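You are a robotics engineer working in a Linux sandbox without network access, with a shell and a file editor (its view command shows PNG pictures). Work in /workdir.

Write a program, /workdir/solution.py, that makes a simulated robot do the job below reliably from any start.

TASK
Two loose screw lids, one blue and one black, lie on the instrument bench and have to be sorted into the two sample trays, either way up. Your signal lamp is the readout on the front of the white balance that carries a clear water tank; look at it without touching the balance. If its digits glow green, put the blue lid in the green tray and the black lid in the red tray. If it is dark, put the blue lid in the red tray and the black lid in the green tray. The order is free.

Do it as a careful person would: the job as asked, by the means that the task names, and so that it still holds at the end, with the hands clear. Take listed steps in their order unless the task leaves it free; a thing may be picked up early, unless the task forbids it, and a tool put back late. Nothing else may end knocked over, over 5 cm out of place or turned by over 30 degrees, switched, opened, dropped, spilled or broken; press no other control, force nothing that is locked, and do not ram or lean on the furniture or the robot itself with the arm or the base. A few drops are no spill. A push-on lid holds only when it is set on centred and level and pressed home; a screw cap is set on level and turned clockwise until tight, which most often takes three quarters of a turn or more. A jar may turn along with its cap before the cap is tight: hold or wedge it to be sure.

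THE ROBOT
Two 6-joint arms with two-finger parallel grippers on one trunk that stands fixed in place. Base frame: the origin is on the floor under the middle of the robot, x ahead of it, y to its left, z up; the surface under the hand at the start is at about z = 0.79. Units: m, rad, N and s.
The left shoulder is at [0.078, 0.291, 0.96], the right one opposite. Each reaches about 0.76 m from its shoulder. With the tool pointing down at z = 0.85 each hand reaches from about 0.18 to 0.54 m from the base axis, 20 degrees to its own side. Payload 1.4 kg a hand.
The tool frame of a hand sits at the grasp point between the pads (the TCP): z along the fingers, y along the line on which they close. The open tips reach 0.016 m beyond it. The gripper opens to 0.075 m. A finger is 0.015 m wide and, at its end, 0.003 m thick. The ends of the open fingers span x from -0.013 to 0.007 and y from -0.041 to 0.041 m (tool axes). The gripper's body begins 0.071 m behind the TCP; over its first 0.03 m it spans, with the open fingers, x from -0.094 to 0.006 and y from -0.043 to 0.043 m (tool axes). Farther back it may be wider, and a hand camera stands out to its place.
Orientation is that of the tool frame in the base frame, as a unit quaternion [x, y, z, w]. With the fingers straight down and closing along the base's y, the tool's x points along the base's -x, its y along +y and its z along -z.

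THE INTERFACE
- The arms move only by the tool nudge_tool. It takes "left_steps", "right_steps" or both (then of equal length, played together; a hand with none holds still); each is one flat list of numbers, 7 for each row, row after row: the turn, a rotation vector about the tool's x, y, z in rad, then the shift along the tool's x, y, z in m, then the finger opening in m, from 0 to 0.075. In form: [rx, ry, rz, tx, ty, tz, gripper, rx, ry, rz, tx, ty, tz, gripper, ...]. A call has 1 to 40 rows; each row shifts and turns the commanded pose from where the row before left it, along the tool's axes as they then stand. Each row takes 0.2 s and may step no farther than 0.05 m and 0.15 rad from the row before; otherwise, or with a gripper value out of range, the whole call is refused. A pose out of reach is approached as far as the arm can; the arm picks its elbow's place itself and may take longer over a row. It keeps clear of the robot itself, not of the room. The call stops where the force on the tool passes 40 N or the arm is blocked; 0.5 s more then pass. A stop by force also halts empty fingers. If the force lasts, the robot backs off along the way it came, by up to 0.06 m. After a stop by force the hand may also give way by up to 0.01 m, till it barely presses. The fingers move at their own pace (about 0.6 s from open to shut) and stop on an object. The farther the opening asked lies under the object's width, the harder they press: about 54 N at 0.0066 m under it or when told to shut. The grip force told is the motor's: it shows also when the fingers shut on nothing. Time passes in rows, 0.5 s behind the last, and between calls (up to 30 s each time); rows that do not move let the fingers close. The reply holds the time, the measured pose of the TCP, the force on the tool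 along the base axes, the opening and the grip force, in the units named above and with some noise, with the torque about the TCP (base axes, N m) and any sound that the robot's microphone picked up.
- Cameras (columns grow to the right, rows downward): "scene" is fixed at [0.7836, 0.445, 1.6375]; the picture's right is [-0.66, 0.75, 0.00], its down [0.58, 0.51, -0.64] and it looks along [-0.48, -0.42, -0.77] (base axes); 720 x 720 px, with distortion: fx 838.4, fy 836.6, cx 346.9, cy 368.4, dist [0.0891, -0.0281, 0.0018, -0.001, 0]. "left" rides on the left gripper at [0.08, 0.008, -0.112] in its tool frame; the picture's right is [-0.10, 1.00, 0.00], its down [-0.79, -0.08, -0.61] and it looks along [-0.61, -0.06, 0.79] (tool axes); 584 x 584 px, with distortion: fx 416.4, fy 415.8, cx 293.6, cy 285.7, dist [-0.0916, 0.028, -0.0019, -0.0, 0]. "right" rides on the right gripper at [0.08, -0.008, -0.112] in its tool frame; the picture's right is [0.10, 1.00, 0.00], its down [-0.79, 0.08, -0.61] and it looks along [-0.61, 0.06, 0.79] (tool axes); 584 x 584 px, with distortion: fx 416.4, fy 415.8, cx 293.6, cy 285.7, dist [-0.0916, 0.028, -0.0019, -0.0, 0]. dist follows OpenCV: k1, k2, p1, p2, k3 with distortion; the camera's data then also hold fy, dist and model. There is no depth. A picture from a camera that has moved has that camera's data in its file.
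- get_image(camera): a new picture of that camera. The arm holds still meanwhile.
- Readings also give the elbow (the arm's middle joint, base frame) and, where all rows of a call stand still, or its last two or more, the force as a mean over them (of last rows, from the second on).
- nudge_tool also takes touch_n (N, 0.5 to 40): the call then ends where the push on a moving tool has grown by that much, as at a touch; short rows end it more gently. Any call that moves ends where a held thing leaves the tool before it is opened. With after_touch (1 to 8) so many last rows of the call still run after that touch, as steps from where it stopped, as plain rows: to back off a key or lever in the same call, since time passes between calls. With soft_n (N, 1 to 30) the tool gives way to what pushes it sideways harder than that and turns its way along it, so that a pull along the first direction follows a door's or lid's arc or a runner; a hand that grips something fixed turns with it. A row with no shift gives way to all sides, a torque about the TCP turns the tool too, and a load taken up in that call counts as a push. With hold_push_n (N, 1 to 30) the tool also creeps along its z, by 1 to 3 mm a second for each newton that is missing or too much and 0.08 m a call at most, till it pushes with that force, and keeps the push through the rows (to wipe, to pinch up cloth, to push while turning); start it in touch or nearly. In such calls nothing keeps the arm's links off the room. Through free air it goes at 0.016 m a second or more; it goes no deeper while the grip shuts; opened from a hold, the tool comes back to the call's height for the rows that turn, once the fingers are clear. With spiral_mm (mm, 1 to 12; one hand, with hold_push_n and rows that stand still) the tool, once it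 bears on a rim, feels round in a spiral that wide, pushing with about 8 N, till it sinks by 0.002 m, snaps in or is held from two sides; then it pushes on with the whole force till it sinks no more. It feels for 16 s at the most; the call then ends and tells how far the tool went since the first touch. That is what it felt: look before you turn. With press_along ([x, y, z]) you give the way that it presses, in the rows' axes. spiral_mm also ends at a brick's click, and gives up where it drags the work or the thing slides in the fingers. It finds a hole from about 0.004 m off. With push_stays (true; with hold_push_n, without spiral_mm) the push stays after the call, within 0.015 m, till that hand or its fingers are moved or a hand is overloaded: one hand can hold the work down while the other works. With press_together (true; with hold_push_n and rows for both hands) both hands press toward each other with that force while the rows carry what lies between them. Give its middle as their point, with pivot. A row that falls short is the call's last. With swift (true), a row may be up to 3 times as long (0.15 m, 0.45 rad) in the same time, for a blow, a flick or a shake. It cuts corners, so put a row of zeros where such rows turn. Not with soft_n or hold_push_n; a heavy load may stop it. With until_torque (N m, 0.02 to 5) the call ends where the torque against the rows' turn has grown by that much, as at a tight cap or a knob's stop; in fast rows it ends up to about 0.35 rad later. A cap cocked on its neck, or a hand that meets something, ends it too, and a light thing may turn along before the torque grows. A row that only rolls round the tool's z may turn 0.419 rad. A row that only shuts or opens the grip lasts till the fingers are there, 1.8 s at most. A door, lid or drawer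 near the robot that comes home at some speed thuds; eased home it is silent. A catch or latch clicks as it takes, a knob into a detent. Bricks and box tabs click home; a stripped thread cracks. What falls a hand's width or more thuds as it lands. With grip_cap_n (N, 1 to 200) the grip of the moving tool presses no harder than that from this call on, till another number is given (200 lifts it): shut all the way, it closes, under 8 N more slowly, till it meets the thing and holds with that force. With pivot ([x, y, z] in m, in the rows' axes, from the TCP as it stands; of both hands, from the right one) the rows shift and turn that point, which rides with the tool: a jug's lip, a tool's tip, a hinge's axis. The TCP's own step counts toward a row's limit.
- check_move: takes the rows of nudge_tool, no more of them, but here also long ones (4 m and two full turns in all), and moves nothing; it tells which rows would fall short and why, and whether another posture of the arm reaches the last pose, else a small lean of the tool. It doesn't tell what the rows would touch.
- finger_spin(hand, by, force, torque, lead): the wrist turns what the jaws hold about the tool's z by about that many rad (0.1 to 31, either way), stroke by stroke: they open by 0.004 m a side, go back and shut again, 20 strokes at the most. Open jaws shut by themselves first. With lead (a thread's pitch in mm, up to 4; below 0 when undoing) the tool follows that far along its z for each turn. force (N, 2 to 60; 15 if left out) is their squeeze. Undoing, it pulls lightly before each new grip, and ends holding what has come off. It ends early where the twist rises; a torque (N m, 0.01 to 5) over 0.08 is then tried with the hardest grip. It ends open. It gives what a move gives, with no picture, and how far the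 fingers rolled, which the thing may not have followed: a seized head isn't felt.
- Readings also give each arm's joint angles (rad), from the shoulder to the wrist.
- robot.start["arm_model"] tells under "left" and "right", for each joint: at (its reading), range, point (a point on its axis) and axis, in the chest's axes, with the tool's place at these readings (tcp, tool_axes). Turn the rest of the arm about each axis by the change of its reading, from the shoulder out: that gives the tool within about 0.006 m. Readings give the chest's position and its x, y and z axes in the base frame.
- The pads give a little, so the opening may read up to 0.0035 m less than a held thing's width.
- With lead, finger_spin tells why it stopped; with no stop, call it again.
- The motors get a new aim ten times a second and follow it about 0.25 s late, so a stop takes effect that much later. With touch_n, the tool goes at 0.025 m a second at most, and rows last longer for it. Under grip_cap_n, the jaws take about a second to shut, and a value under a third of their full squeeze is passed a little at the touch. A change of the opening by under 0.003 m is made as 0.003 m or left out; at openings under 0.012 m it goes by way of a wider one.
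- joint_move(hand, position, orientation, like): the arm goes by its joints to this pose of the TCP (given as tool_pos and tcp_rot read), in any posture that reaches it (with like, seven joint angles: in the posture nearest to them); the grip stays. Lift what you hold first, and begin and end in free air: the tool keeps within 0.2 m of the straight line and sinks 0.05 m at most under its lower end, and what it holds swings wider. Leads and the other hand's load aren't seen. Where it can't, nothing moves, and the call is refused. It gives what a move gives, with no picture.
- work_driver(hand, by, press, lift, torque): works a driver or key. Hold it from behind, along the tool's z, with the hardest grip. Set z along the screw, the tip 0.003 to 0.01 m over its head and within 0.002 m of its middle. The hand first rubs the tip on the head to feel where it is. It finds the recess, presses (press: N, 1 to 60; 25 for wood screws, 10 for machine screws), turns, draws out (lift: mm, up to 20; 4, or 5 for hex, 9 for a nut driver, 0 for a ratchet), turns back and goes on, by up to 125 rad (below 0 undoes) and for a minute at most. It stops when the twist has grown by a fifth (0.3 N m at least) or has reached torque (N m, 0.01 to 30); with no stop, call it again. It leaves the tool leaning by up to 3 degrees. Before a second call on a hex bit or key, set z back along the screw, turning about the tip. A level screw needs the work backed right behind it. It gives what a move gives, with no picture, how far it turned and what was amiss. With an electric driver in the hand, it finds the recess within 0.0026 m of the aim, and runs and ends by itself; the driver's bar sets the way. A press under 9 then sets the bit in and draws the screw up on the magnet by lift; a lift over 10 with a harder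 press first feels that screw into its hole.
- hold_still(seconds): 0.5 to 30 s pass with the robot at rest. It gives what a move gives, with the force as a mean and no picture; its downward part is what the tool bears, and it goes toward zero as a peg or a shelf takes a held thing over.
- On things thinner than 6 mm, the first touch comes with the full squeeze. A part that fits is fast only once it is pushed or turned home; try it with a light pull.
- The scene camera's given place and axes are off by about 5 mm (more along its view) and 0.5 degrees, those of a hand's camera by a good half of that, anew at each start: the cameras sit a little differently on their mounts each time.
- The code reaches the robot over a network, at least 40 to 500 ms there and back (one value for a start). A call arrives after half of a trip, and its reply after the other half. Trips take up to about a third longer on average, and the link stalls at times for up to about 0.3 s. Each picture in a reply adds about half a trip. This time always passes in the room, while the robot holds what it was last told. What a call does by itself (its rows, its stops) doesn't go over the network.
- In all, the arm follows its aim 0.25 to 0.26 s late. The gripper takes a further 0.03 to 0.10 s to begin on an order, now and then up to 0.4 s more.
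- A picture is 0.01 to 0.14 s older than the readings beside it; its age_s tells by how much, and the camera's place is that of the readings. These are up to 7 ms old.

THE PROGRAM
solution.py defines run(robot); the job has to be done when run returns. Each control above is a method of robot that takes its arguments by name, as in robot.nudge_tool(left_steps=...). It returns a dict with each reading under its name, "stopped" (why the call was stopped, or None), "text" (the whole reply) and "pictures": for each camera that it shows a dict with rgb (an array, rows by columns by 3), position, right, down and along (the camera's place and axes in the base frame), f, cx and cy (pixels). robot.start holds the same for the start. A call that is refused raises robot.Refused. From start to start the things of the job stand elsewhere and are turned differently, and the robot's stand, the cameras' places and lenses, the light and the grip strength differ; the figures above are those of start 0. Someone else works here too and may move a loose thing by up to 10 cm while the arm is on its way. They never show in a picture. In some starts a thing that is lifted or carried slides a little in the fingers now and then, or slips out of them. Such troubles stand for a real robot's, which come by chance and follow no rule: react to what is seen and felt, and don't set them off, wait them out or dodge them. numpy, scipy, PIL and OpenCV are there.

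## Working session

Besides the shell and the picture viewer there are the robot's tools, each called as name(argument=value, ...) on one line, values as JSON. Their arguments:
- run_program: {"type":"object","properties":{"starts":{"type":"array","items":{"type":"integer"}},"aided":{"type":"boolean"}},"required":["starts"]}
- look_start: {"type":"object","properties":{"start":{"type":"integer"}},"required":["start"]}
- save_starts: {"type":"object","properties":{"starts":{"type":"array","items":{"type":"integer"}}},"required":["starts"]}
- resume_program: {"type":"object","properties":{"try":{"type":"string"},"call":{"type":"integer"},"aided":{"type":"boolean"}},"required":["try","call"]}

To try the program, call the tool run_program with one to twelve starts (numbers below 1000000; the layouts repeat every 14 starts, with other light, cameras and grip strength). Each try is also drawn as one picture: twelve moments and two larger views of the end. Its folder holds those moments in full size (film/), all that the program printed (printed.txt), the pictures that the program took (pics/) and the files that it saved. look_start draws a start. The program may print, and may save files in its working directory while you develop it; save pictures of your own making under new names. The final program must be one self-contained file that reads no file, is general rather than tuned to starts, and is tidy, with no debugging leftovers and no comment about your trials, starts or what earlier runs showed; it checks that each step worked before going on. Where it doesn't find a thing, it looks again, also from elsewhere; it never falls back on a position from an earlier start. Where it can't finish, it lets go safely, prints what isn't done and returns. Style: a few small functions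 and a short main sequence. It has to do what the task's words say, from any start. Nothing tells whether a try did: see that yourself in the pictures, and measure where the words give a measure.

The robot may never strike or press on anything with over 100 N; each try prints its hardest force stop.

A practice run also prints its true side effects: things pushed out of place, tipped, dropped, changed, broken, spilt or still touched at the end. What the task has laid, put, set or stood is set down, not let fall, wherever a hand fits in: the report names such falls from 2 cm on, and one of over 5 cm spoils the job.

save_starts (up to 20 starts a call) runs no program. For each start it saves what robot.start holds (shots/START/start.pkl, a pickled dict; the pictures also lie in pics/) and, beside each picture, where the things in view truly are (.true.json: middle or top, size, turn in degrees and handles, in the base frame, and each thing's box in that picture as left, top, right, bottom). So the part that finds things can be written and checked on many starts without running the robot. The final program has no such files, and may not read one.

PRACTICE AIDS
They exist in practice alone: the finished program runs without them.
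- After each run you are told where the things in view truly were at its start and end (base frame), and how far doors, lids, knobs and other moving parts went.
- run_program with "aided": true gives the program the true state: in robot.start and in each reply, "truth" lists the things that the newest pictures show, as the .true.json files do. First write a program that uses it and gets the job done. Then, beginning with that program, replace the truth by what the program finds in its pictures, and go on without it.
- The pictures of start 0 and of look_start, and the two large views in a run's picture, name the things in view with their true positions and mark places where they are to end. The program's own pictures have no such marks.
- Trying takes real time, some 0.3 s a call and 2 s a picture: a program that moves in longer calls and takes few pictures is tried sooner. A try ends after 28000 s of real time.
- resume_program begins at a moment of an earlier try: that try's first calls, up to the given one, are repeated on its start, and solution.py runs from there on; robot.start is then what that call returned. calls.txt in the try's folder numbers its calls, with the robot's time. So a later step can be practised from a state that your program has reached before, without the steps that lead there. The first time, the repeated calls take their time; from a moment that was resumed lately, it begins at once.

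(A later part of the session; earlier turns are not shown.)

run_program(starts=[15,17,19,22,26], aided=true)

```text
start 15: the program ran to its end; ended at 159 s after 88 calls; force stops 0; side effects: none; picture: runs/018_start15/film.png
truly, at the start (base frame, m): cap middle [0.35, -0.12, 0.803], turned -90.0 degrees; tray pass top [0.581, -0.082, 0.794], turned 166.0 degrees; lid middle [0.34, 0.01, 0.798], turned -90.0 degrees; tray hold top [0.477, 0.125, 0.794], turned 117.0 degrees; sample tray middle [0.477, 0.125, 0.807], turned 117.0 degrees; cleaner bottle middle [0.435, 0.31, 0.874], turned 108.0 degrees; density balance power button middle [0.486, -0.312, 0.839], slid to -0.0 (shut 0.0, open 0.003); density balance zero button middle [0.486, -0.338, 0.839], slid to -0.0 (shut 0.0, open 0.003); density balance enter button middle [0.486, -0.368, 0.839], slid to -0.0 (shut 0.0, open 0.003); sample tray middle [0.581, -0.082, 0.807], turned 166.0 degrees; water tank middle [0.61, -0.29, 0.897], turned -90.0 degrees; density balance middle [0.595, -0.29, 0.893], turned -90.0 degrees; gauge block middle [0.63, 0.24, 0.795], turned -90.0 degrees; hard rubber durometer power button middle [0.5, 0.432, 0.837], slid to -0.0 (shut 0.0, open 0.003); hard rubber durometer lever middle [0.536, 0.43, 1.097], turned to 0.5 degrees (shut 0.0, open 70.0); hard rubber durometer head middle [0.515, 0.49, 1.13], slid to 0.0003 (shut 0.0, open 0.036)
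truly, at the end (base frame, m): cap middle [0.617, -0.098, 0.807], turned -122.0 degrees; tray pass top [0.581, -0.081, 0.794], turned 166.0 degrees; lid middle [0.489, 0.132, 0.802], turned -81.0 degrees; tray hold top [0.478, 0.126, 0.794], turned 117.0 degrees; cleaner bottle middle [0.435, 0.31, 0.874], turned 108.0 degrees; density balance power button middle [0.486, -0.312, 0.839], slid to -0.0 (shut 0.0, open 0.003); density balance zero button middle [0.486, -0.338, 0.839], slid to -0.0 (shut 0.0, open 0.003); density balance enter button middle [0.486, -0.368, 0.839], slid to -0.0 (shut 0.0, open 0.003); hard rubber durometer lever middle [0.536, 0.43, 1.097], turned to 0.5 degrees (shut 0.0, open 70.0); hard rubber durometer power button middle [0.5, 0.432, 0.837], slid to -0.0 (shut 0.0, open 0.003); hard rubber durometer head middle [0.515, 0.49, 1.13], slid to 0.0003 (shut 0.0, open 0.036); sample tray middle [0.478, 0.126, 0.807], turned 117.0 degrees; water tank middle [0.61, -0.29, 0.897], turned -90.0 degrees; hard rubber durometer middle [0.55, 0.49, 0.955], turned -90.0 degrees; density balance middle [0.595, -0.29, 0.893], turned -90.0 degrees; sixth instrument bench drawer middle [0.371, -0.315, 0.619], slid to 0.0 (shut 0.0, open 0.36)
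truly, parts that move: density balance power button slides from 0 (shut) to 3 (open) mm: -0 at the start, -0 to -0 on the way, -0 at the end; density balance zero button slides from 0 (shut) to 3 (open) mm: -0 at the start, -0 to -0 on the way, -0 at the end; density balance enter button slides from 0 (shut) to 3 (open) mm: -0 at the start, -0 to -0 on the way, -0 at the end; hard rubber durometer power button slides from 0 (shut) to 3 (open) mm: -0 at the start, -0 to -0 on the way, -0 at the end; hard rubber durometer lever turns from 0 (shut) to 70 (open) degrees: 0.5 at the start, 0.5 to 0.5 on the way, 0.5 at the end; hard rubber durometer head slides from 0 (shut) to 36 (open) mm: 0.3 at the start, 0.3 to 0.3 on the way, 0.3 at the end; sixth instrument bench drawer slides from 0 (shut) to 360 (open) mm: 0 at the start, 0 to 0 on the way, 0 at the end; fifth instrument bench drawer slides from 0 (shut) to 360 (open) mm: 0 at the start, 0 to 0 on the way, 0 at the end
The readout glows.
TEST: shifted blue lid [-0.05 -0.07]
TEST: shifted green tray [0.09 0.  ]
TEST: shifted black lid [ 0.02 -0.06]
TEST: shifted red tray [-0.07 -0.04]
The blue lid is in the green tray.
The black lid is in the red tray.

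start 17: the program ran to its end; ended at 152 s after 112 calls; force stops 0; side effects: none; picture: runs/018_start17/film.png
truly, at the start (base frame, m): cap middle [0.35, -0.07, 0.803], turned -90.0 degrees; tray pass top [0.602, -0.004, 0.794], turned 9.0 degrees; lid middle [0.34, 0.06, 0.798], turned -90.0 degrees; tray hold top [0.446, 0.196, 0.794], turned -145.0 degrees; sample tray middle [0.446, 0.196, 0.807], turned -145.0 degrees; density balance zero button middle [0.486, -0.288, 0.839], slid to -0.0 (shut 0.0, open 0.003); density balance enter button middle [0.486, -0.318, 0.839], slid to -0.0 (shut 0.0, open 0.003); cleaner bottle middle [0.48, 0.389, 0.874], turned -73.0 degrees; water tank middle [0.61, -0.24, 0.897], turned -90.0 degrees; density balance middle [0.595, -0.24, 0.893], turned -90.0 degrees; sample tray middle [0.602, -0.004, 0.807], turned 9.0 degrees; fifth instrument bench drawer middle [0.371, 0.145, 0.619], slid to 0.0 (shut 0.0, open 0.36); gauge block middle [0.63, 0.29, 0.795], turned -90.0 degrees; hard rubber durometer power button middle [0.5, 0.482, 0.837], slid to -0.0 (shut 0.0, open 0.003)
truly, at the end (base frame, m): cap middle [0.583, 0.007, 0.807], turned -100.0 degrees; tray pass top [0.601, 0.001, 0.794], turned 9.0 degrees; lid middle [0.446, 0.196, 0.802], turned -140.0 degrees; tray hold top [0.446, 0.196, 0.794], turned -145.0 degrees; cleaner bottle middle [0.48, 0.389, 0.874], turned -73.0 degrees; density balance enter button middle [0.486, -0.318, 0.839], slid to -0.0 (shut 0.0, open 0.003); density balance zero button middle [0.486, -0.288, 0.839], slid to -0.0 (shut 0.0, open 0.003); density balance power button middle [0.486, -0.262, 0.839], slid to -0.0 (shut 0.0, open 0.003); sample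 tray middle [0.446, 0.196, 0.807], turned -145.0 degrees; hard rubber durometer lever middle [0.536, 0.48, 1.097], turned to 0.5 degrees (shut 0.0, open 70.0); hard rubber durometer power button middle [0.5, 0.482, 0.837], slid to -0.0 (shut 0.0, open 0.003); hard rubber durometer head middle [0.515, 0.54, 1.13], slid to 0.0003 (shut 0.0, open 0.036); water tank middle [0.61, -0.24, 0.897], turned -90.0 degrees; density balance middle [0.595, -0.24, 0.893], turned -90.0 degrees; hard rubber durometer middle [0.55, 0.54, 0.955], turned -90.0 degrees; sixth instrument bench drawer middle [0.371, -0.265, 0.619], slid to 0.0 (shut 0.0, open 0.36)
truly, parts that move: density balance zero button slides from 0 (shut) to 3 (open) mm: -0 at the start, -0 to -0 on the way, -0 at the end; density balance enter button slides from 0 (shut) to 3 (open) mm: -0 at the start, -0 to -0 on the way, -0 at the end; fifth instrument bench drawer slides from 0 (shut) to 360 (open) mm: 0 at the start, 0 to 0 on the way, 0 at the end; hard rubber durometer power button slides from 0 (shut) to 3 (open) mm: -0 at the start, -0 to -0 on the way, -0 at the end; density balance power button slides from 0 (shut) to 3 (open) mm: -0 at the start, -0 to -0 on the way, -0 at the end; hard rubber durometer lever turns from 0 (shut) to 70 (open) degrees: 0.5 at the start, 0.5 to 0.5 on the way, 0.5 at the end; hard rubber durometer head slides from 0 (shut) to 36 (open) mm: 0.3 at the start, 0.3 to 0.3 on the way, 0.3 at the end; sixth instrument bench drawer slides from 0 (shut) to 360 (open) mm: 0 at the start, 0 to 0 on the way, 0 at the end
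The readout glows.
TEST: shifted blue lid [-0.05  0.06]
TEST: shifted green tray [ 0.06 -0.01]
TEST: shifted black lid [-0.03  0.08]
TEST: shifted red tray [ 0.01 -0.07]
The blue lid is in the green tray.
The black lid is in the red tray.

start 19: the program ran to its end; ended at 153 s after 115 calls; force stops 0; side effects: none; picture: runs/018_start19/film.png
truly, at the start (base frame, m): cap middle [0.45, -0.12, 0.803], turned -90.0 degrees; tray pass top [0.623, -0.067, 0.794], turned -67.0 degrees; lid middle [0.44, 0.01, 0.798], turned -90.0 degrees; tray hold top [0.59, 0.162, 0.794], turned 173.0 degrees; cleaner bottle middle [0.528, 0.312, 0.874], turned -172.0 degrees; sample tray middle [0.59, 0.162, 0.807], turned 173.0 degrees; density balance power button middle [0.586, -0.312, 0.839], slid to -0.0 (shut 0.0, open 0.003); fifth instrument bench drawer middle [0.471, 0.095, 0.619], slid to 0.0 (shut 0.0, open 0.36); density balance zero button middle [0.586, -0.338, 0.839], slid to -0.0 (shut 0.0, open 0.003); sample tray middle [0.623, -0.067, 0.807], turned -67.0 degrees; density balance enter button middle [0.586, -0.368, 0.839], slid to -0.0 (shut 0.0, open 0.003)
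truly, at the end (base frame, m): cap middle [0.622, -0.056, 0.807], turned -85.0 degrees; tray pass top [0.625, -0.066, 0.794], turned -67.0 degrees; lid middle [0.59, 0.155, 0.802], turned -49.0 degrees; tray hold top [0.591, 0.158, 0.794], turned 173.0 degrees; cleaner bottle middle [0.528, 0.312, 0.874], turned -172.0 degrees; density balance power button middle [0.586, -0.312, 0.839], slid to -0.0 (shut 0.0, open 0.003); density balance zero button middle [0.586, -0.338, 0.839], slid to -0.0 (shut 0.0, open 0.003); density balance enter button middle [0.586, -0.368, 0.839], slid to -0.0 (shut 0.0, open 0.003); hard rubber durometer lever middle [0.636, 0.43, 1.097], turned to 0.5 degrees (shut 0.0, open 70.0); hard rubber durometer head middle [0.615, 0.49, 1.13], slid to 0.0003 (shut 0.0, open 0.036); sample tray middle [0.591, 0.158, 0.807], turned 173.0 degrees; sixth instrument bench drawer middle [0.471, -0.315, 0.619], slid to 0.0 (shut 0.0, open 0.36); hard rubber durometer middle [0.65, 0.49, 0.955], turned -90.0 degrees; water tank middle [0.71, -0.29, 0.897], turned -90.0 degrees
truly, parts that move: density balance power button slides from 0 (shut) to 3 (open) mm: -0 at the start, -0 to -0 on the way, -0 at the end; fifth instrument bench drawer slides from 0 (shut) to 360 (open) mm: 0 at the start, 0 to 0 on the way, 0 at the end; density balance zero button slides from 0 (shut) to 3 (open) mm: -0 at the start, -0 to -0 on the way, -0 at the end; density balance enter button slides from 0 (shut) to 3 (open) mm: -0 at the start, -0 to -0 on the way, -0 at the end; hard rubber durometer lever turns from 0 (shut) to 70 (open) degrees: 0.5 at the start, 0.5 to 0.5 on the way, 0.5 at the end; hard rubber durometer head slides from 0 (shut) to 36 (open) mm: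 0.3 at the start, 0.3 to 0.3 on the way, 0.3 at the end; sixth instrument bench drawer slides from 0 (shut) to 360 (open) mm: 0 at the start, 0 to 0 on the way, 0 at the end
The readout glows.
TEST: shifted blue lid [-0.06 -0.07]
TEST: shifted green tray [-0.05  0.03]
TEST: shifted black lid [-0.03  0.07]
TEST: shifted red tray [0.05 0.08]
Trying again: the left hand has no room or reach for the next step
The blue lid is in the green tray.
The black lid is in the red tray.

start 22: the program ran to its end; ended at 134 s after 107 calls; force stops 0; side effects: none; picture: runs/018_start22/film.png
truly, at the start (base frame, m): cap middle [0.4, -0.12, 0.803], turned -90.0 degrees; tray pass top [0.663, -0.03, 0.794], turned 156.0 degrees; lid middle [0.39, 0.01, 0.798], turned -90.0 degrees; tray hold top [0.41, 0.182, 0.794], turned 94.0 degrees; sample tray middle [0.41, 0.182, 0.807], turned 94.0 degrees; cleaner bottle middle [0.577, 0.236, 0.874], turned 46.0 degrees; density balance power button middle [0.536, -0.312, 0.839], slid to -0.0 (shut 0.0, open 0.003); density balance zero button middle [0.536, -0.338, 0.839], slid to -0.0 (shut 0.0, open 0.003); density balance enter button middle [0.536, -0.368, 0.839], slid to -0.0 (shut 0.0, open 0.003); fifth instrument bench drawer middle [0.421, 0.095, 0.619], slid to 0.0 (shut 0.0, open 0.36); water tank middle [0.66, -0.29, 0.897], turned -90.0 degrees; sample tray middle [0.663, -0.03, 0.807], turned 156.0 degrees; density balance middle [0.645, -0.29, 0.893], turned -90.0 degrees; sixth instrument bench drawer middle [0.421, -0.315, 0.619], slid to 0.0 (shut 0.0, open 0.36); hard rubber durometer lever middle [0.586, 0.43, 1.097], turned to 0.5 degrees (shut 0.0, open 70.0); gauge block middle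 [0.68, 0.24, 0.795], turned -90.0 degrees
truly, at the end (base frame, m): cap middle [0.661, -0.008, 0.807], turned -76.0 degrees; tray pass top [0.667, -0.028, 0.794], turned 156.0 degrees; lid middle [0.408, 0.188, 0.802], turned -67.0 degrees; tray hold top [0.411, 0.182, 0.794], turned 94.0 degrees; sample tray middle [0.411, 0.182, 0.807], turned 94.0 degrees; density balance power button middle [0.536, -0.312, 0.839], slid to -0.0 (shut 0.0, open 0.003); density balance zero button middle [0.536, -0.338, 0.839], slid to -0.0 (shut 0.0, open 0.003); density balance enter button middle [0.536, -0.368, 0.839], slid to -0.0 (shut 0.0, open 0.003); hard rubber durometer lever middle [0.586, 0.43, 1.097], turned to 0.5 degrees (shut 0.0, open 70.0); cleaner bottle middle [0.577, 0.236, 0.874], turned 46.0 degrees; hard rubber durometer power button middle [0.55, 0.432, 0.837], slid to -0.0 (shut 0.0, open 0.003); hard rubber durometer head middle [0.565, 0.49, 1.13], slid to 0.0003 (shut 0.0, open 0.036); water tank middle [0.66, -0.29, 0.897], turned -90.0 degrees; hard rubber durometer middle [0.6, 0.49, 0.955], turned -90.0 degrees; density balance middle [0.645, -0.29, 0.893], turned -90.0 degrees; sixth instrument bench drawer middle [0.421, -0.315, 0.619], slid to 0.0 (shut 0.0, open 0.36)
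truly, parts that move: density balance power button slides from 0 (shut) to 3 (open) mm: -0 at the start, -0 to -0 on the way, -0 at the end; density balance zero button slides from 0 (shut) to 3 (open) mm: -0 at the start, -0 to -0 on the way, -0 at the end; density balance enter button slides from 0 (shut) to 3 (open) mm: -0 at the start, -0 to -0 on the way, -0 at the end; fifth instrument bench drawer slides from 0 (shut) to 360 (open) mm: 0 at the start, 0 to 0 on the way, 0 at the end; sixth instrument bench drawer slides from 0 (shut) to 360 (open) mm: 0 at the start, 0 to 0 on the way, 0 at the end; hard rubber durometer lever turns from 0 (shut) to 70 (open) degrees: 0.5 at the start, 0.5 to 0.5 on the way, 0.5 at the end; hard rubber durometer power button slides from 0 (shut) to 3 (open) mm: -0 at the start, -0 to -0 on the way, -0 at the end; hard rubber durometer head slides from 0 (shut) to 36 (open) mm: 0.3 at the start, 0.3 to 0.3 on the way, 0.3 at the end
The readout glows.
TEST: shifted blue lid [ 0.08 -0.04]
TEST: shifted green tray [-0.02 -0.08]
TEST: shifted black lid [0.09 0.01]
TEST: shifted red tray [-0.04 -0.05]
Trying again: the black lid is not where it was seen
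The blue lid is in the green tray.
The black lid is in the red tray.

start 26: the program ran to its end; ended at 139 s after 108 calls; force stops 0; side effects: none; picture: runs/018_start26/film.png
truly, at the start (base frame, m): cap middle [0.35, -0.12, 0.803], turned -90.0 degrees; tray pass top [0.57, 0.003, 0.794], turned 169.0 degrees; lid middle [0.34, 0.01, 0.798], turned -90.0 degrees; tray hold top [0.409, 0.216, 0.794], turned -38.0 degrees; sample tray middle [0.409, 0.216, 0.807], turned -38.0 degrees; density balance power button middle [0.486, -0.312, 0.839], slid to -0.0 (shut 0.0, open 0.003); density balance zero button middle [0.486, -0.338, 0.839], slid to -0.0 (shut 0.0, open 0.003); density balance enter button middle [0.486, -0.368, 0.839], slid to -0.0 (shut 0.0, open 0.003); sample tray middle [0.57, 0.003, 0.807], turned 169.0 degrees; water tank middle [0.61, -0.29, 0.897], turned -90.0 degrees; density balance middle [0.595, -0.29, 0.893], turned -90.0 degrees; sixth instrument bench drawer middle [0.371, -0.315, 0.619], slid to 0.0 (shut 0.0, open 0.36); fifth instrument bench drawer middle [0.371, 0.095, 0.619], slid to 0.0 (shut 0.0, open 0.36); hard rubber durometer lever middle [0.536, 0.43, 1.097], turned to 0.5 degrees (shut 0.0, open 70.0); hard rubber durometer power button middle [0.5, 0.432, 0.837], slid to -0.0 (shut 0.0, open 0.003); cleaner bottle middle [0.605, 0.334, 0.874], turned -114.0 degrees
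truly, at the end (base frame, m): cap middle [0.572, 0.009, 0.807], turned -60.0 degrees; tray pass top [0.572, 0.004, 0.794], turned 169.0 degrees; lid middle [0.409, 0.206, 0.802], turned -47.0 degrees; tray hold top [0.409, 0.209, 0.794], turned -38.0 degrees; sample tray middle [0.409, 0.209, 0.807], turned -38.0 degrees; density balance power button middle [0.486, -0.312, 0.839], slid to -0.0 (shut 0.0, open 0.003); density balance zero button middle [0.486, -0.338, 0.839], slid to -0.0 (shut 0.0, open 0.003); density balance enter button middle [0.486, -0.368, 0.839], slid to -0.0 (shut 0.0, open 0.003); hard rubber durometer lever middle [0.536, 0.43, 1.097], turned to 0.5 degrees (shut 0.0, open 70.0); hard rubber durometer power button middle [0.5, 0.432, 0.837], slid to -0.0 (shut 0.0, open 0.003); hard rubber durometer head middle [0.515, 0.49, 1.13], slid to 0.0003 (shut 0.0, open 0.036); water tank middle [0.61, -0.29, 0.897], turned -90.0 degrees; cleaner bottle middle [0.605, 0.334, 0.874], turned -114.0 degrees; hard rubber durometer middle [0.55, 0.49, 0.955], turned -90.0 degrees; density balance middle [0.595, -0.29, 0.893], turned -90.0 degrees; gauge block middle [0.63, 0.24, 0.795], turned -90.0 degrees
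truly, parts that move: density balance power button slides from 0 (shut) to 3 (open) mm: -0 at the start, -0 to -0 on the way, -0 at the end; density balance zero button slides from 0 (shut) to 3 (open) mm: -0 at the start, -0 to -0 on the way, -0 at the end; density balance enter button slides from 0 (shut) to 3 (open) mm: -0 at the start, -0 to -0 on the way, -0 at the end; sixth instrument bench drawer slides from 0 (shut) to 360 (open) mm: 0 at the start, 0 to 0 on the way, 0 at the end; fifth instrument bench drawer slides from 0 (shut) to 360 (open) mm: 0 at the start, 0 to 0 on the way, 0 at the end; hard rubber durometer lever turns from 0 (shut) to 70 (open) degrees: 0.5 at the start, 0.5 to 0.5 on the way, 0.5 at the end; hard rubber durometer power button slides from 0 (shut) to 3 (open) mm: -0 at the start, -0 to -0 on the way, -0 at the end; hard rubber durometer head slides from 0 (shut) to 36 (open) mm: 0.3 at the start, 0.3 to 0.3 on the way, 0.3 at the end
The readout glows.
TEST: shifted blue lid [-0.02 -0.06]
TEST: shifted green tray [-0.08 -0.  ]
TEST: shifted black lid [-0.04  0.07]
TEST: shifted red tray [ 0.06 -0.07]
The blue lid is in the green tray.
The black lid is in the red tray.
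```

```bash
cd /workdir; cat dev/main.py
```

```text
"""Sort the blue and the black lid into the sample trays, as the balance's readout tells.

Things are found by fitting their outlines to the pictures. A place is an array
(x, y, z of the foot, yaw) in the base frame. Leans and yaws of a hand are in degrees.
"""
from collections import namedtuple
from functools import partial
from itertools import chain

import cv2
import numpy as np
from scipy.spatial.transform import Rotation

# An upright block with rounded corners, and the room that a hand should leave round it.
Shape = namedtuple("Shape", "half corner height margin")
# A pose of a hand over the bench.
Plan = namedtuple("Plan", "cost spot yaw lean")

BENCH_Z = 0.79
READOUT_Z = 0.838
TRAY_FLOOR, TRAY_WALL = 0.004, 0.003
LIDS = ("blue lid", "black lid")
TRAYS = ("green tray", "red tray")
SHAPES = {
    "blue lid": Shape((0.023, 0.023), 0.023, 0.026, 0.02),
    "black lid": Shape((0.021, 0.021), 0.021, 0.016, 0.02),
    "green tray": Shape((0.085, 0.065), 0.012, 0.035, 0.027),
    "red tray": Shape((0.085, 0.065), 0.012, 0.035, 0.027),
    "bottle": Shape((0.042, 0.042), 0.042, 0.168, 0.06),
    "balance": Shape((0.145, 0.105), 0.005, 0.055, 0.055),
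    "tank": Shape((0.105, 0.085), 0.005, 0.206, 0.06),
    "arm mount": Shape((0.178, 0.43), 0.005, 0.103, 0.02),
}
FROM_READOUT = {"balance": 0.112 - 0.04j, "tank": 0.155 - 0.04j}  # behind it + i * to its left
LEAST_SCORE = {"blue lid": 0.3, "black lid": 0.5, "green tray": 0.3, "red tray": 0.3, "bottle": 0.5}
TRUST_IN_BLACK = {"scene": 0.35, "right": 0.7, "left": 0.7}  # from afar, much else looks like that lid
CAMERAS = {"scene": 0.01, "right": 0.07, "left": 0.07}  # how far each may be turned from its reading

ARM_BASE = {"left": np.array([0.06, 0.3]), "right": np.array([0.06, -0.3])}
INWARD = {"left": -1, "right": 1}
SHOULDER_OUT, SHOULDER_Z, WRIST_REACH = 0.02, 0.96, 0.508
WRIST = np.array([-0.044, 0.0, -0.24])  # in the tool frame
PAD = np.array([-0.003, 0.0, 0.008])    # in the tool frame: where a lid is held
OPEN, SHUT, GRIP_N = 0.075, 0.0, 25
EMPTY_GRIP = 0.008
GOOD_GRIP = {"blue lid": (0.0435, 0.0478), "black lid": (0.0385, 0.0422)}  # across the lid alone
HOVER = 0.07
TOUCH = 100  # the crowding of a pose that all but touches a thing which it has no business with
MIDDLE = np.array([0.38, 0, BENCH_Z, 0])  # of the part of the bench that both hands reach
ATTEMPTS = 12


class Setback(Exception):
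    """A step did not work out."""


def apart(a, b):
    return np.hypot(a[0] - b[0], a[1] - b[1])


def at_level(place, z):
    return np.array([*place[:2], z, *place[3:]])


def grid(*axes):
    return np.stack(np.meshgrid(*axes), -1).reshape(-1, len(axes))


def ramp(values, low, high):
    return np.clip((values - low) / (high - low), 0, 1)


# ---------------------------------------------------------------- seeing

class View:
    """An undistorted picture, with a map for each thing of how much the pixels look like it."""

    def __init__(self, reply, camera):
        picture = reply["pictures"][camera]
        lens = np.array([[picture["f"], 0, picture["cx"]],
                         [0, picture.get("fy", picture["f"]), picture["cy"]], [0, 0, 1]])
        distortion = np.array(picture.get("dist", np.zeros(5)), float)
        rgb = cv2.undistort(np.asarray(picture["rgb"], np.uint8), lens, distortion)
        self.camera, self.eye = camera, np.array(picture["position"])
        self.matrix = lens @ np.array([picture["right"], picture["down"], picture["along"]])
        self.log_rgb = np.log(cv2.GaussianBlur(rgb.astype(np.float32), (0, 0), 0.7) + 8)
        r, g, b = cv2.split(self.log_rgb)
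        self.likeness = {
            "blue lid": ramp(b - np.maximum(r, g), 0.2, 0.5),
            "black lid": -(self.log_rgb.max(2) + 1.5 * abs(r - g + 0.15)) / 0.3,
            "shade": self.log_rgb.max(2),
            "colour": ramp(np.ptp(self.log_rgb, axis=2), 0.15, 0.3),
            "green tray": ramp(g - np.maximum(r, b), 0.1, 0.3),
            "red tray": ramp(r - np.maximum(g, b), 0.35, 0.65),
            "bottle": 2 * np.maximum(self.log_rgb.min(2) - 4.2, 0),
            "stripe": ramp(np.minimum(g, b + 0.15) - r, 0.15, 0.3) * ramp(g, 4.2, 4.5),
        }

    def sample(self, name, flat, z):
        """The likeness at points given as x + iy and z; NaN outside the picture."""
        points = np.dstack(np.broadcast_arrays(flat.real, flat.imag, z))
        seen = (points - self.eye) @ self.matrix.T
        pixels = np.clip(seen[..., :2] / np.maximum(seen[..., 2:], 1e-3), -9, 9999)
        return cv2.remap(self.likeness[name], pixels.astype(np.float32), None,
                         cv2.INTER_LINEAR, borderValue=np.nan)

    def error(self, place):
        """How far off a place may be that was found in this view."""
        return CAMERAS[self.camera] * np.linalg.norm(place[:3] - self.eye)

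    def on_level(self, pixels, z):
        """Where the rays through these pixels meet the level z."""
        rays = np.c_[pixels, np.ones(len(pixels))] @ np.linalg.inv(self.matrix).T
        return self.eye[:2] + rays[:, :2] * (z - self.eye[2]) / np.minimum(rays[:, 2:], -1e-6)


def silhouette(view, name, places):
    """For each place: points on the thing's outline (x + iy), their normals and their z."""
    shape = SHAPES[name]
    angles = (np.arange(32) + 0.5) * np.pi / 16
    rays = np.c_[np.cos(angles), np.sin(angles)]
    border = rays / abs(rays / shape.half).max(1, keepdims=True) @ [1, 1j]
    inner = np.array(shape.half) - shape.corner
    core = np.clip(border.real, -inner[0], inner[0]) + 1j * np.clip(border.imag, -inner[1], inner[1])
    x, y, z, yaw = places.T[..., None]
    normals = (border - core) / abs(border - core) * np.exp(1j * yaw)
    edge = x + 1j * y + core * np.exp(1j * yaw) + shape.corner * normals
    sight = edge - complex(*view.eye[:2])
    away = (normals * sight.conj()).real / abs(sight)
    if name == "bottle":  # only its foot and its straight sides
        return edge, normals * (away < 0.5), z + 0.11 * ramp(away, -0.5, 0.5)
    return edge, normals, z + shape.height * (away > 0)


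def edge_contrast(view, name, edge, normals, z, gap):
    """How much more like the thing the picture is just within an edge than just beyond it."""
    inside, outside = (view.sample(name, edge + d * normals, z) for d in (-gap, gap))
    contrast = np.clip(inside - outside, -1, 1)
    if name in TRAYS + ("bottle",):  # their colour must not go on beyond the outline
        contrast -= ramp(outside, 0.5, 1.5) * abs(normals)
    return np.nan_to_num(contrast)


def black_lid_contrast(view, edge, normals, z, gap):
    """The edge contrast of a thing with no colour of its own, weighed by further signs of it."""
    top = z.min(1, keepdims=True) + SHAPES["black lid"].height
    contrast = edge_contrast(view, "black lid", edge, normals, z, gap)
    # Where its top gleams like the bench, the near rim stands in for the far one.
    rim = np.roll(-edge_contrast(view, "black lid", edge, normals, top, gap), 16, axis=1)
    contrast = np.where(z == top, contrast + 0.6 * (1 - contrast) * rim.clip(0), contrast)
    # Unlike a shadow or a label, it stands out all round, and its top is plain and grey.
    weaker_half = np.sort(contrast.reshape(-1, 8, 4).mean(2))[:, :4].mean(1, keepdims=True)
    shade, colour = (np.nan_to_num(view.sample(kind, edge - 0.008 * normals, top))
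                     for kind in ("shade", "colour"))
    uneven = ramp(shade.std(1), 0.07, 0.16)
    if view.camera != "scene":  # from near by, a dark hollow passes too: the lid upside down
        around = np.sort(np.nan_to_num(view.sample("shade", edge + 2 * gap * normals, z)))
        uneven *= 1 - ramp(around[:, 4] - shade.max(1), 0.05, 0.25)
    return (contrast + weaker_half) / 2 * ((1 - colour.mean(1)) * (1 - 0.35 * uneven))[:, None]


def outline_scores(view, name, places, gap=None):
    """For each place, the share of the thing's outline that the picture bears out."""
    scores, gap = [], gap or 0.15 * SHAPES[name].half[1]
    for part in np.array_split(places, len(places) // 8000 + 1):
        edge, normals, z = silhouette(view, name, part)
        contrast = (black_lid_contrast(view, edge, normals, z, gap) if name == "black lid"
                    else edge_contrast(view, name, edge, normals, z, gap))
        scores.append(contrast.sum(1) / abs(normals).sum(1).clip(1))
    return np.concatenate(scores)


def sightings(view, name, middle=(0.5, 0.0), span=(0.32, 0.46), heights=(0.0,)):
    """The best few separate (score, place) of a thing in a patch of the bench."""
    step, yaws = (0.012, np.arange(18) * np.pi / 18) if name in TRAYS else (0.004, [0])
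    xs, ys = (np.arange(m - s, m + s, step) for m, s in zip(middle, span))
    places = grid(xs, ys, BENCH_Z + np.array(heights), yaws)
    scores = outline_scores(view, name, places)
    found = []
    while len(found) < 4 and scores.max() > LEAST_SCORE[name]:
        found.append((scores.max(), places[scores.argmax()]))
        scores[apart(places.T, found[-1][1]) < 2.5 * SHAPES[name].half[0]] = 0
    return found


def refine(view, name, place, free_height):
    """Fit a place closely. From near by, the thing's size in the picture gives its height too."""
    for step in np.array([0.002, 0.0015, 0.001, 0.0006]) * (2 if name in TRAYS else 1):
        steps = np.arange(-3, 4) * step
        shifts = grid(steps, steps, steps if free_height else [0], steps * 10 if name in TRAYS else [0])
        ray = place[:3] - view.eye
        shifts[:, :2] += shifts[:, 2:3] * ray[:2] / ray[2]
        places = place + shifts
        places = places[abs(places[:, 2] - BENCH_Z) < 0.03]
        scores = outline_scores(view, name, places, 2.2 * step)
        place = places[scores > scores.max() - 0.01].mean(0)
    return place


def support(name, group):
    """How well sightings (view, score, place) of one place bear a thing out; 1 is a fair proof."""
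    trust = TRUST_IN_BLACK if name == "black lid" else {}
    return sum((score / LEAST_SCORE[name]) ** 2 * trust.get(view.camera, 1) for view, score, _ in group)


def find(views, name, possible, enough=1):
    """The place on which the views agree best, as the truest that shows it well has it; or None."""
    seen = [(view, score, place) for view in views for score, place in sightings(view, name)
            if possible(place)]
    groups = [[s for s in seen if apart(s[2], place) < 0.06] for _, _, place in seen]
    group = max(groups, key=partial(support, name), default=[])
    if support(name, group) < enough:
        return None
    good = [s for s in group if s[1] > 0.6 * max(score for _, score, _ in group)]
    view, _, place = min(good, key=lambda s: s[0].error(s[2]))
    return refine(view, name, place, free_height=False)


def glows(view, contour):
    """True for bright digits on green, False for a dark window; None if it is not on white."""
    window = cv2.drawContours(np.zeros(view.log_rgb.shape[:2], np.uint8), [contour], 0, 1, cv2.FILLED)
    depth, outside = (cv2.distanceTransform(mask, cv2.DIST_L2, 3) for mask in (window, 1 - window))
    panel = view.log_rgb[(outside > 1) & (outside < 4)]
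    white = np.percentile(panel.min(1), 30)
    if np.percentile(np.ptp(panel, axis=1), 70) > 0.35 or white < 4.5:
        return None
    r, g, b = view.log_rgb[depth > 0.35 * depth.max()].T
    digits, green = np.mean(g > white - 0.3), np.mean(g - np.maximum(r, b) > 0.25)
    if digits > 0.08 and green > 0.15:
        return True
    return False if digits < 0.02 else None


def find_readout(view):
    """The window beside the teal stripe on the white balance: (whether it glows, place) or None."""
    white = cv2.dilate(view.log_rgb.min(2), np.ones((31, 31)))
    dark = (view.log_rgb.max(2) < white - 0.6).astype(np.uint8)
    for contour in cv2.findContours(dark, cv2.RETR_LIST, cv2.CHAIN_APPROX_NONE)[0]:
        flat = view.on_level(contour[:, 0], READOUT_Z).astype(np.float32)
        middle, sides, angle = cv2.minAreaRect(flat)
        if not (0.07 < max(sides) < 0.125 and 0.013 < min(sides) < 0.055
                and cv2.contourArea(flat) > 0.65 * sides[0] * sides[1]):
            continue
        across = np.radians(angle + 90 * (sides[0] > sides[1]))
        beside = np.linspace(0.6, 1.4, 9)[:, None] * min(sides) + 1j * np.linspace(-0.03, 0.03, 13)
        for yaw in (across, across + np.pi):
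            stripe = view.sample("stripe", complex(*middle) + beside * np.exp(1j * yaw), READOUT_Z)
            glowing = glows(view, contour) if np.nan_to_num(stripe).max(0).mean() > 0.5 else None
            if glowing is not None:
                return glowing, np.array([*middle, BENCH_Z, yaw])
    return None


# ---------------------------------------------------------------- planning

def beyond_edge(name, place, points):
    """How far points lie outside a thing's footprint; negative within it."""
    shape = SHAPES[name]
    local = (points[..., 0] - place[0] + 1j * (points[..., 1] - place[1])) * np.exp(-1j * place[3])
    return box_distance(abs(local.real) - shape.half[0] + shape.corner,
                        abs(local.imag) - shape.half[1] + shape.corner) - shape.corner


def box_distance(a, b):
    """The signed distance to a box, from the signed distances to its faces along two axes."""
    return np.hypot(np.maximum(a, 0), np.maximum(b, 0)) + np.minimum(np.maximum(a, b), 0)


def crowding(obstacles, centres, radii):
    """For each set of balls, how deep it comes into the obstacles' margins; 1 is a touch."""
    total = 0
    for name, place in obstacles.items():
        aside = beyond_edge(name, place, centres)
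        if name in TRAYS:
            aside = np.maximum(aside, -aside - TRAY_WALL)
        gap = (box_distance(aside, centres[..., 2] - BENCH_Z - SHAPES[name].height) - radii).min(-1)
        total = total + np.maximum(1 - gap / SHAPES[name].margin, 0) ** 2
        if name not in TRAYS + LIDS:
            total = total + TOUCH * (gap < SHAPES[name].margin / 4)
    return total


def hand_balls(*openings, lid=None):
    """Centres (tool frame) and radii of balls that fill the hand, its camera and a held lid."""
    balls = [(0.08, 0, -0.112, 0.02), (0.04, 0, -0.125, 0.01), (-0.044, 0, -0.13, 0.035),
             (-0.044, 0, -0.18, 0.035), (-0.105, 0, -0.167, 0.045), (*WRIST, 0.05)]
    for side in (-1, 1):
        balls += [(x, side * 0.025, -0.09, 0.025) for x in (-0.015, -0.07)]
        for z, back, radius in ((0.014, -0.011, 0.002), (0.0, -0.013, 0.003), (-0.015, -0.016, 0.005),
                                (-0.03, -0.025, 0.008), (-0.045, -0.04, 0.01), (-0.06, -0.075, 0.013)):
            balls += [(x, side * (opening / 2 + radius), z, radius)
                      for x in (0.007 - radius, back) for opening in openings]
    if lid:
        balls.append((*PAD, SHAPES[lid].corner))
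    return np.array(balls)[:, :3], np.array(balls)[:, 3]


def hand_pose(hand, spot, yaw, lean, height=0.0):
    """TCP and rotation that put the pads over a spot (or many), the tips at a height above it.
< truncated lines 301-453 >
...      strain = max(strain + now - before + 0.006, 0)
            if stalls >= (1 if now < position[2] + 0.003 else 2) or now < position[2] - 0.018:
                break
        here, turned = self.pose(hand)
        self.move(hand, here + [0, 0, 0.8 * strain], turned, opening)  # stop pressing
        return now - position[2]

    def rise(self, hand, opening):
        """Go up, clear of the trays' rims."""
        position, rotation = self.pose(hand)
        if position[2] < BENCH_Z + HOVER:
            position[2] = BENCH_Z + HOVER + 0.025
            self.move(hand, *within_reach(hand, position, rotation), opening, step=0.015)

    def park(self, hand, yaw=35, lean=25):
        """Hold a hand high on its own side, its camera looking over the bench."""
        spot = np.array([*ARM_BASE[hand] + [0.23, 0], BENCH_Z])
        self.travel(hand, *hand_pose(hand, spot, INWARD[hand] * yaw, lean, 0.21), SHUT)

    def make_way_for(self, hand):
        self.park("left" if hand == "right" else "right")

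    def look_at(self, place, hands=tuple(ARM_BASE), farthest=np.inf):
        """A view from a little above and before a place, by the hand that gets there most easily."""
        options = []
        for hand in hands:
            way = place[:2] - ARM_BASE[hand]
            back = min(max(0.07, np.linalg.norm(way) - 0.5), farthest)
            spot = np.array([*place[:2] - back * way / np.linalg.norm(way), BENCH_Z + 0.04])
            plan = best_plan(hand, spot[None], hand_balls(OPEN), self.obstacles(self.held[hand]), 25)
            options.append((plan.cost + 5 * apart(spot, self.pose(hand)[0]), hand, plan))
        _, hand, plan = min(options)
        self.make_way_for(hand)
        self.hover(hand, plan, SHUT if self.held[hand] else OPEN)
        return self.view(hand)

    def look_round(self):
        """Views of the bench from ever other poses of the hands, and at last into the trays."""
        for yaw, lean in ((35, 25), (60, 30), (5, 30), (35, 5), (-25, 15)):
            for hand in ARM_BASE:
                self.park(hand, yaw, lean)
            yield [self.view(camera) for camera in CAMERAS]
        for tray in TRAYS:
            if tray in self.places:
                yield [self.look_at(self.places[tray])]

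    def possible(self, name, place):
        """Not within another thing, and not where a close look has missed the thing."""
        others, room = (("balance",) + TRAYS, 0.03) if name == "bottle" else (("balance",), 0)
        return (all(beyond_edge(other, self.places[other], place) > room for other in others
                    if other in self.places)
                and all(apart(place, there) > 0.03 for what, there in self.missed if what == name))

    def note(self, views, enough=1):
        """Find the loose things in the views and keep their places; gives the names found."""
        found = set()
        for name in (name for name in LEAST_SCORE if name not in self.held.values()):
            place = find(views, name, partial(self.possible, name), enough)
            if place is not None:
                self.places[name] = place
                found.add(name)
        return found

    def locate(self, *names):
        """Look till these things are found, on ever fainter signs, noting the others on the way."""
        missing = set(names)
        for count, views in enumerate(self.look_round()):
            missing -= self.note(views, enough=0.78 ** count)
            if not missing:
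                return
        self.missed.clear()
        raise Setback("could not find the " + " and the ".join(sorted(missing)))

    def look_closely(self, view, name, near):
        """Find a thing anew in a view from near by; gives how far it is from `near`, or inf."""
        seen = [place for _, place in sightings(view, name, near[:2], (0.13, 0.13), (-0.016, 0, 0.016))]
        places = np.array([refine(view, name, place, free_height=True) for place in [near, *seen]])
        scores = outline_scores(view, name, places)
        good = (scores > LEAST_SCORE[name]) & (beyond_edge("balance", self.places["balance"], places) > 0)
        if not good.any():
            return np.inf
        self.places[name] = places[good][(scores - 3 * apart(places.T, near))[good].argmax()]
        return apart(self.places[name], near)

    def lies_in(self, lid, tray):
        return beyond_edge(tray, self.places[tray], self.places[lid]) < -0.018

    def walls_beside(self, lid):
        """The trays that have a wall within the open fingers' span of the lid."""
        return [tray for tray in TRAYS if tray in self.places
                and abs(beyond_edge(tray, self.places[tray], self.places[lid])) < 0.06]

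    def plan_grasp(self, hand, lid, lean):
        """With room for the fingers on their whole way from open to shut on the lid."""
        balls = hand_balls(*np.linspace(2 * SHAPES[lid].corner, OPEN, 4))
        spot = self.places[lid][:3]
        plan = best_plan(hand, at_level(spot, BENCH_Z)[None], balls, self.obstacles(lid), min(lean, 35))
        return plan._replace(spot=spot)

    def plan_release(self, hand, lid, tray, lean=15):
        """Into the tray or, if that is None, onto free bench that both hands reach."""
        if tray:
            spots = spots_round(self.places[tray], (0.05, 0.03), BENCH_Z + TRAY_FLOOR)
        else:
            spots = spots_round(MIDDLE, (0.05, 0.12), BENCH_Z)
            for name in TRAYS:
                spots = spots[beyond_edge(name, self.places[name], spots) > 0]
        balls = hand_balls(2 * SHAPES[lid].corner + 0.014, lid=lid)
        return best_plan(hand, spots, balls, self.obstacles(lid), lean)

    def hover(self, hand, plan, opening, height=HOVER):
        """Go above a planned pose."""
        if np.isinf(plan.cost):
            raise Setback(f"the {hand} hand has no room or reach for the next step")
        self.travel(hand, *hand_pose(hand, plan.spot, plan.yaw, plan.lean, height), opening)


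# ---------------------------------------------------------------- the job

def read_lamp(worker, first_views):
    """Whether the readout glows, by a clear vote of the views. Notes where the balance stands."""
    votes = []
    for views in chain([first_views], worker.look_round()):
        votes += [(view, *found) for view in views if (found := find_readout(view))]
        lead = sum(1 if glowing else -1 for _, glowing, _ in votes)
        if abs(lead) >= 3:
            break
    if lead == 0:
        raise Setback("could not read the balance's readout")
    agreeing = [(view, place) for view, glowing, place in votes if glowing == (lead > 0)]
    middle, heading = np.average([(complex(*place[:2]), np.exp(1j * place[3])) for _, place in agreeing],
                                 axis=0, weights=[view.error(place) ** -2 for view, place in agreeing])
    for name, offset in FROM_READOUT.items():
        flat = middle + offset * heading / abs(heading)
        worker.places[name] = np.array([flat.real, flat.imag, BENCH_Z, np.angle(heading)])
    return lead > 0


def choose_hand(worker, lid, tray):
    """The hand with the most room at both ends of the way, its goal and its lean there.

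    If no hand reaches both the lid and the tray, the goal is None: the middle of the bench.
    """
    for goal in (tray, None):
        options = []
        for hand in ARM_BASE:
            release = worker.plan_release(hand, lid, goal)
            grasp = worker.plan_grasp(hand, lid, release.lean)
            options.append((grasp.cost + release.cost, hand, release.lean))
        cost, hand, lean = min(options)
        if np.isfinite(cost):
            return hand, goal, lean
    worker.missed.append((lid, worker.places[lid]))
    raise Setback(f"no hand can get at the {lid}")


def follow(worker, hand, lid, felt_z=None):
    """Look at the lid from the hand; gives how far it lies from where it was expected, or inf."""
    view, places = worker.view(hand), worker.places
    moved = worker.look_closely(view, lid, places[lid])
    if felt_z and np.isfinite(moved):  # a touch tells the height better than a picture
        places[lid] = refine(view, lid, at_level(places[lid], felt_z), free_height=False)
    for tray in worker.walls_beside(lid):  # one picture tells best how the two lie to each other
        places[tray] = refine(view, tray, at_level(places[tray], places[lid][2]), free_height=False)
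    return moved


def look_again(worker, hand, lid):
    """Step back a little, then farther, to find a lid that has got out of sight."""
    place = worker.places[lid]
    views = (worker.look_at(place, [hand], farthest) for farthest in (0.04, np.inf))
    if all(np.isinf(worker.look_closely(view, lid, place)) for view in views):
        worker.missed.append((lid, place))
        raise Setback(f"the {lid} is not where it was seen")


def between_pads(worker, hand, lid):
    position, rotation = worker.pose(hand)
    x, y, z = rotation.inv().apply(at_level(worker.places[lid][:3] - position - rotation.apply(PAD), 0))
    return np.hypot(x, z) < 0.007 and abs(y) < 0.011


def straddle(worker, hand, lid, plan):
    """Lower the open fingers round the lid; tells whether it then lies between the pads."""
    worker.hover(hand, plan, OPEN, height=0.045)
    if 0.02 < follow(worker, hand, lid) < np.inf:
        return False
    for _ in range(3):
        place = worker.places[lid]
        short = worker.lower(hand, *hand_pose(hand, place, plan.yaw, plan.lean), OPEN)
        if short > 0.013 or 0.02 < follow(worker, hand, lid, place[2] + short - 0.002) < np.inf:
            return False
        if between_pads(worker, hand, lid):
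            return True
        worker.settle(hand, *hand_pose(hand, worker.places[lid], plan.yaw, plan.lean, 0.025), OPEN)
    return False


def grip(worker, hand, lid, fussy):
    """Shut the fingers; tells whether they hold the lid, and no tray's wall along with it.

    If fussy, a hold off the lid's middle does not count.
    """
    worker.set_fingers(hand, SHUT)
    least = GOOD_GRIP[lid][0] if fussy else EMPTY_GRIP
    most = GOOD_GRIP[lid][1] if worker.walls_beside(lid) else OPEN
    if least < worker.width(hand) < most:
        worker.held[hand] = lid
        return True
    worker.set_fingers(hand, OPEN)
    return False


def pick_up(worker, hand, lid, lean):
    """Come down round the lid, looking at each stage, and lift it. Gives the hand's lean."""
    for count in range(6):
        worker.rise(hand, OPEN)
        worker.hover(hand, worker.plan_grasp(hand, lid, lean), OPEN)
        moved = follow(worker, hand, lid)
        plan = worker.plan_grasp(hand, lid, lean)
        if np.isinf(moved):
            look_again(worker, hand, lid)
        elif moved < 0.02 and straddle(worker, hand, lid, plan) and grip(worker, hand, lid, count < 3):
            worker.rise(hand, SHUT)
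            worker.missed.clear()
            return plan.lean
    raise Setback(f"could not get the fingers round the {lid}")


def let_go(worker, hand, spot):
    lid = worker.held[hand]
    opening = 2 * SHAPES[lid].corner + 0.014
    worker.held[hand], worker.places[lid] = None, np.array([*spot, 0])
    worker.set_fingers(hand, opening)
    worker.rise(hand, opening)


def deliver(worker, hand, tray, lean):
    """Look where the held lid is to go, lower it there and let go once it rests on the floor."""
    lid = worker.held[hand]
    for tolerance in (0.015, 0.019, 0.023, 0.027, 0.031):
        goal = worker.places[tray] if tray else MIDDLE
        view = worker.look_at(goal, [hand])
        if tray and worker.look_closely(view, tray, goal) > 2 * tolerance:
            worker.locate(tray)
            continue
        worker.look_closely(view, next(other for other in LIDS if other != lid), goal)
        plan = worker.plan_release(hand, lid, tray, lean)
        worker.hover(hand, plan, SHUT)
        if worker.lower(hand, *hand_pose(hand, plan.spot, plan.yaw, plan.lean), SHUT) < tolerance:
            return let_go(worker, hand, plan.spot)
        worker.rise(hand, SHUT)
    raise Setback(f"could not set the {lid} down")


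def inspect(worker, lid, tray):
    """Look into the tray; tells whether the lid is there."""
    goal = worker.places[tray]
    view = worker.look_at(goal)
    both_seen = all(np.isfinite(worker.look_closely(view, name, goal)) for name in (lid, tray))
    return both_seen and worker.lies_in(lid, tray)


def sort_lid(worker, lid, tray):
    """One attempt at a lid; tells whether it has been seen to lie in its tray."""
    worker.locate(lid, tray)
    if lid in worker.fallen:  # even if it fell into its tray, it is set down properly
        worker.fallen.remove(lid)
    elif apart(worker.places[lid], worker.places[tray]) < 0.09 and inspect(worker, lid, tray):
        return True
    hand, goal, lean = choose_hand(worker, lid, tray)
    worker.make_way_for(hand)
    lean = pick_up(worker, hand, lid, lean)
    deliver(worker, hand, goal, lean)
    if goal and not inspect(worker, lid, tray):  # the tray's wall may hide it
        worker.locate(lid, tray)
    return worker.lies_in(lid, tray)


def recover(worker):
    """Lift the hands clear, and set a lid that is still held down on the bench."""
    for hand in ARM_BASE:
        try:
            worker.rise(hand, SHUT if worker.held[hand] else worker.width(hand))
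            if worker.held[hand]:
                deliver(worker, hand, None, 15)
        except Setback as setback:
            print("While clearing the hands:", setback)


def sort_lids(worker, goals):
    """Work till a last look finds nothing amiss; gives the lids that are not in their trays."""
    left_over, setbacks = list(goals), 0
    for _ in range(ATTEMPTS):
        try:
            if left_over and sort_lid(worker, left_over[0], goals[left_over[0]]):
                left_over.pop(0)
            if not left_over:
                seen = worker.note(next(worker.look_round()))
                left_over = [lid for lid in goals if lid in seen and not worker.lies_in(lid, goals[lid])]
                if not left_over:
                    break
        except Setback as setback:
            print("Trying again:", setback)
            recover(worker)
            setbacks += 1
            if setbacks % 2 == 0:  # the other lid may be in the way
                left_over.reverse()
    return left_over


def run(robot):
    worker = Worker(robot)
    try:
        first_views = [View(robot.start, camera) for camera in CAMERAS]
        lit = read_lamp(worker, first_views)
        print("The readout glows." if lit else "The readout is dark.")
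        goals = dict(zip(LIDS, TRAYS if lit else TRAYS[::-1]))
        worker.note(first_views)
        left_over = sort_lids(worker, goals)
        for lid, tray in goals.items():
            print(f"Not done: the {lid} is not" if lid in left_over else f"The {lid} is", f"in the {tray}.")
        for hand in ARM_BASE:
            worker.park(hand)
    except Setback as setback:
        print("Not done:", setback)
```

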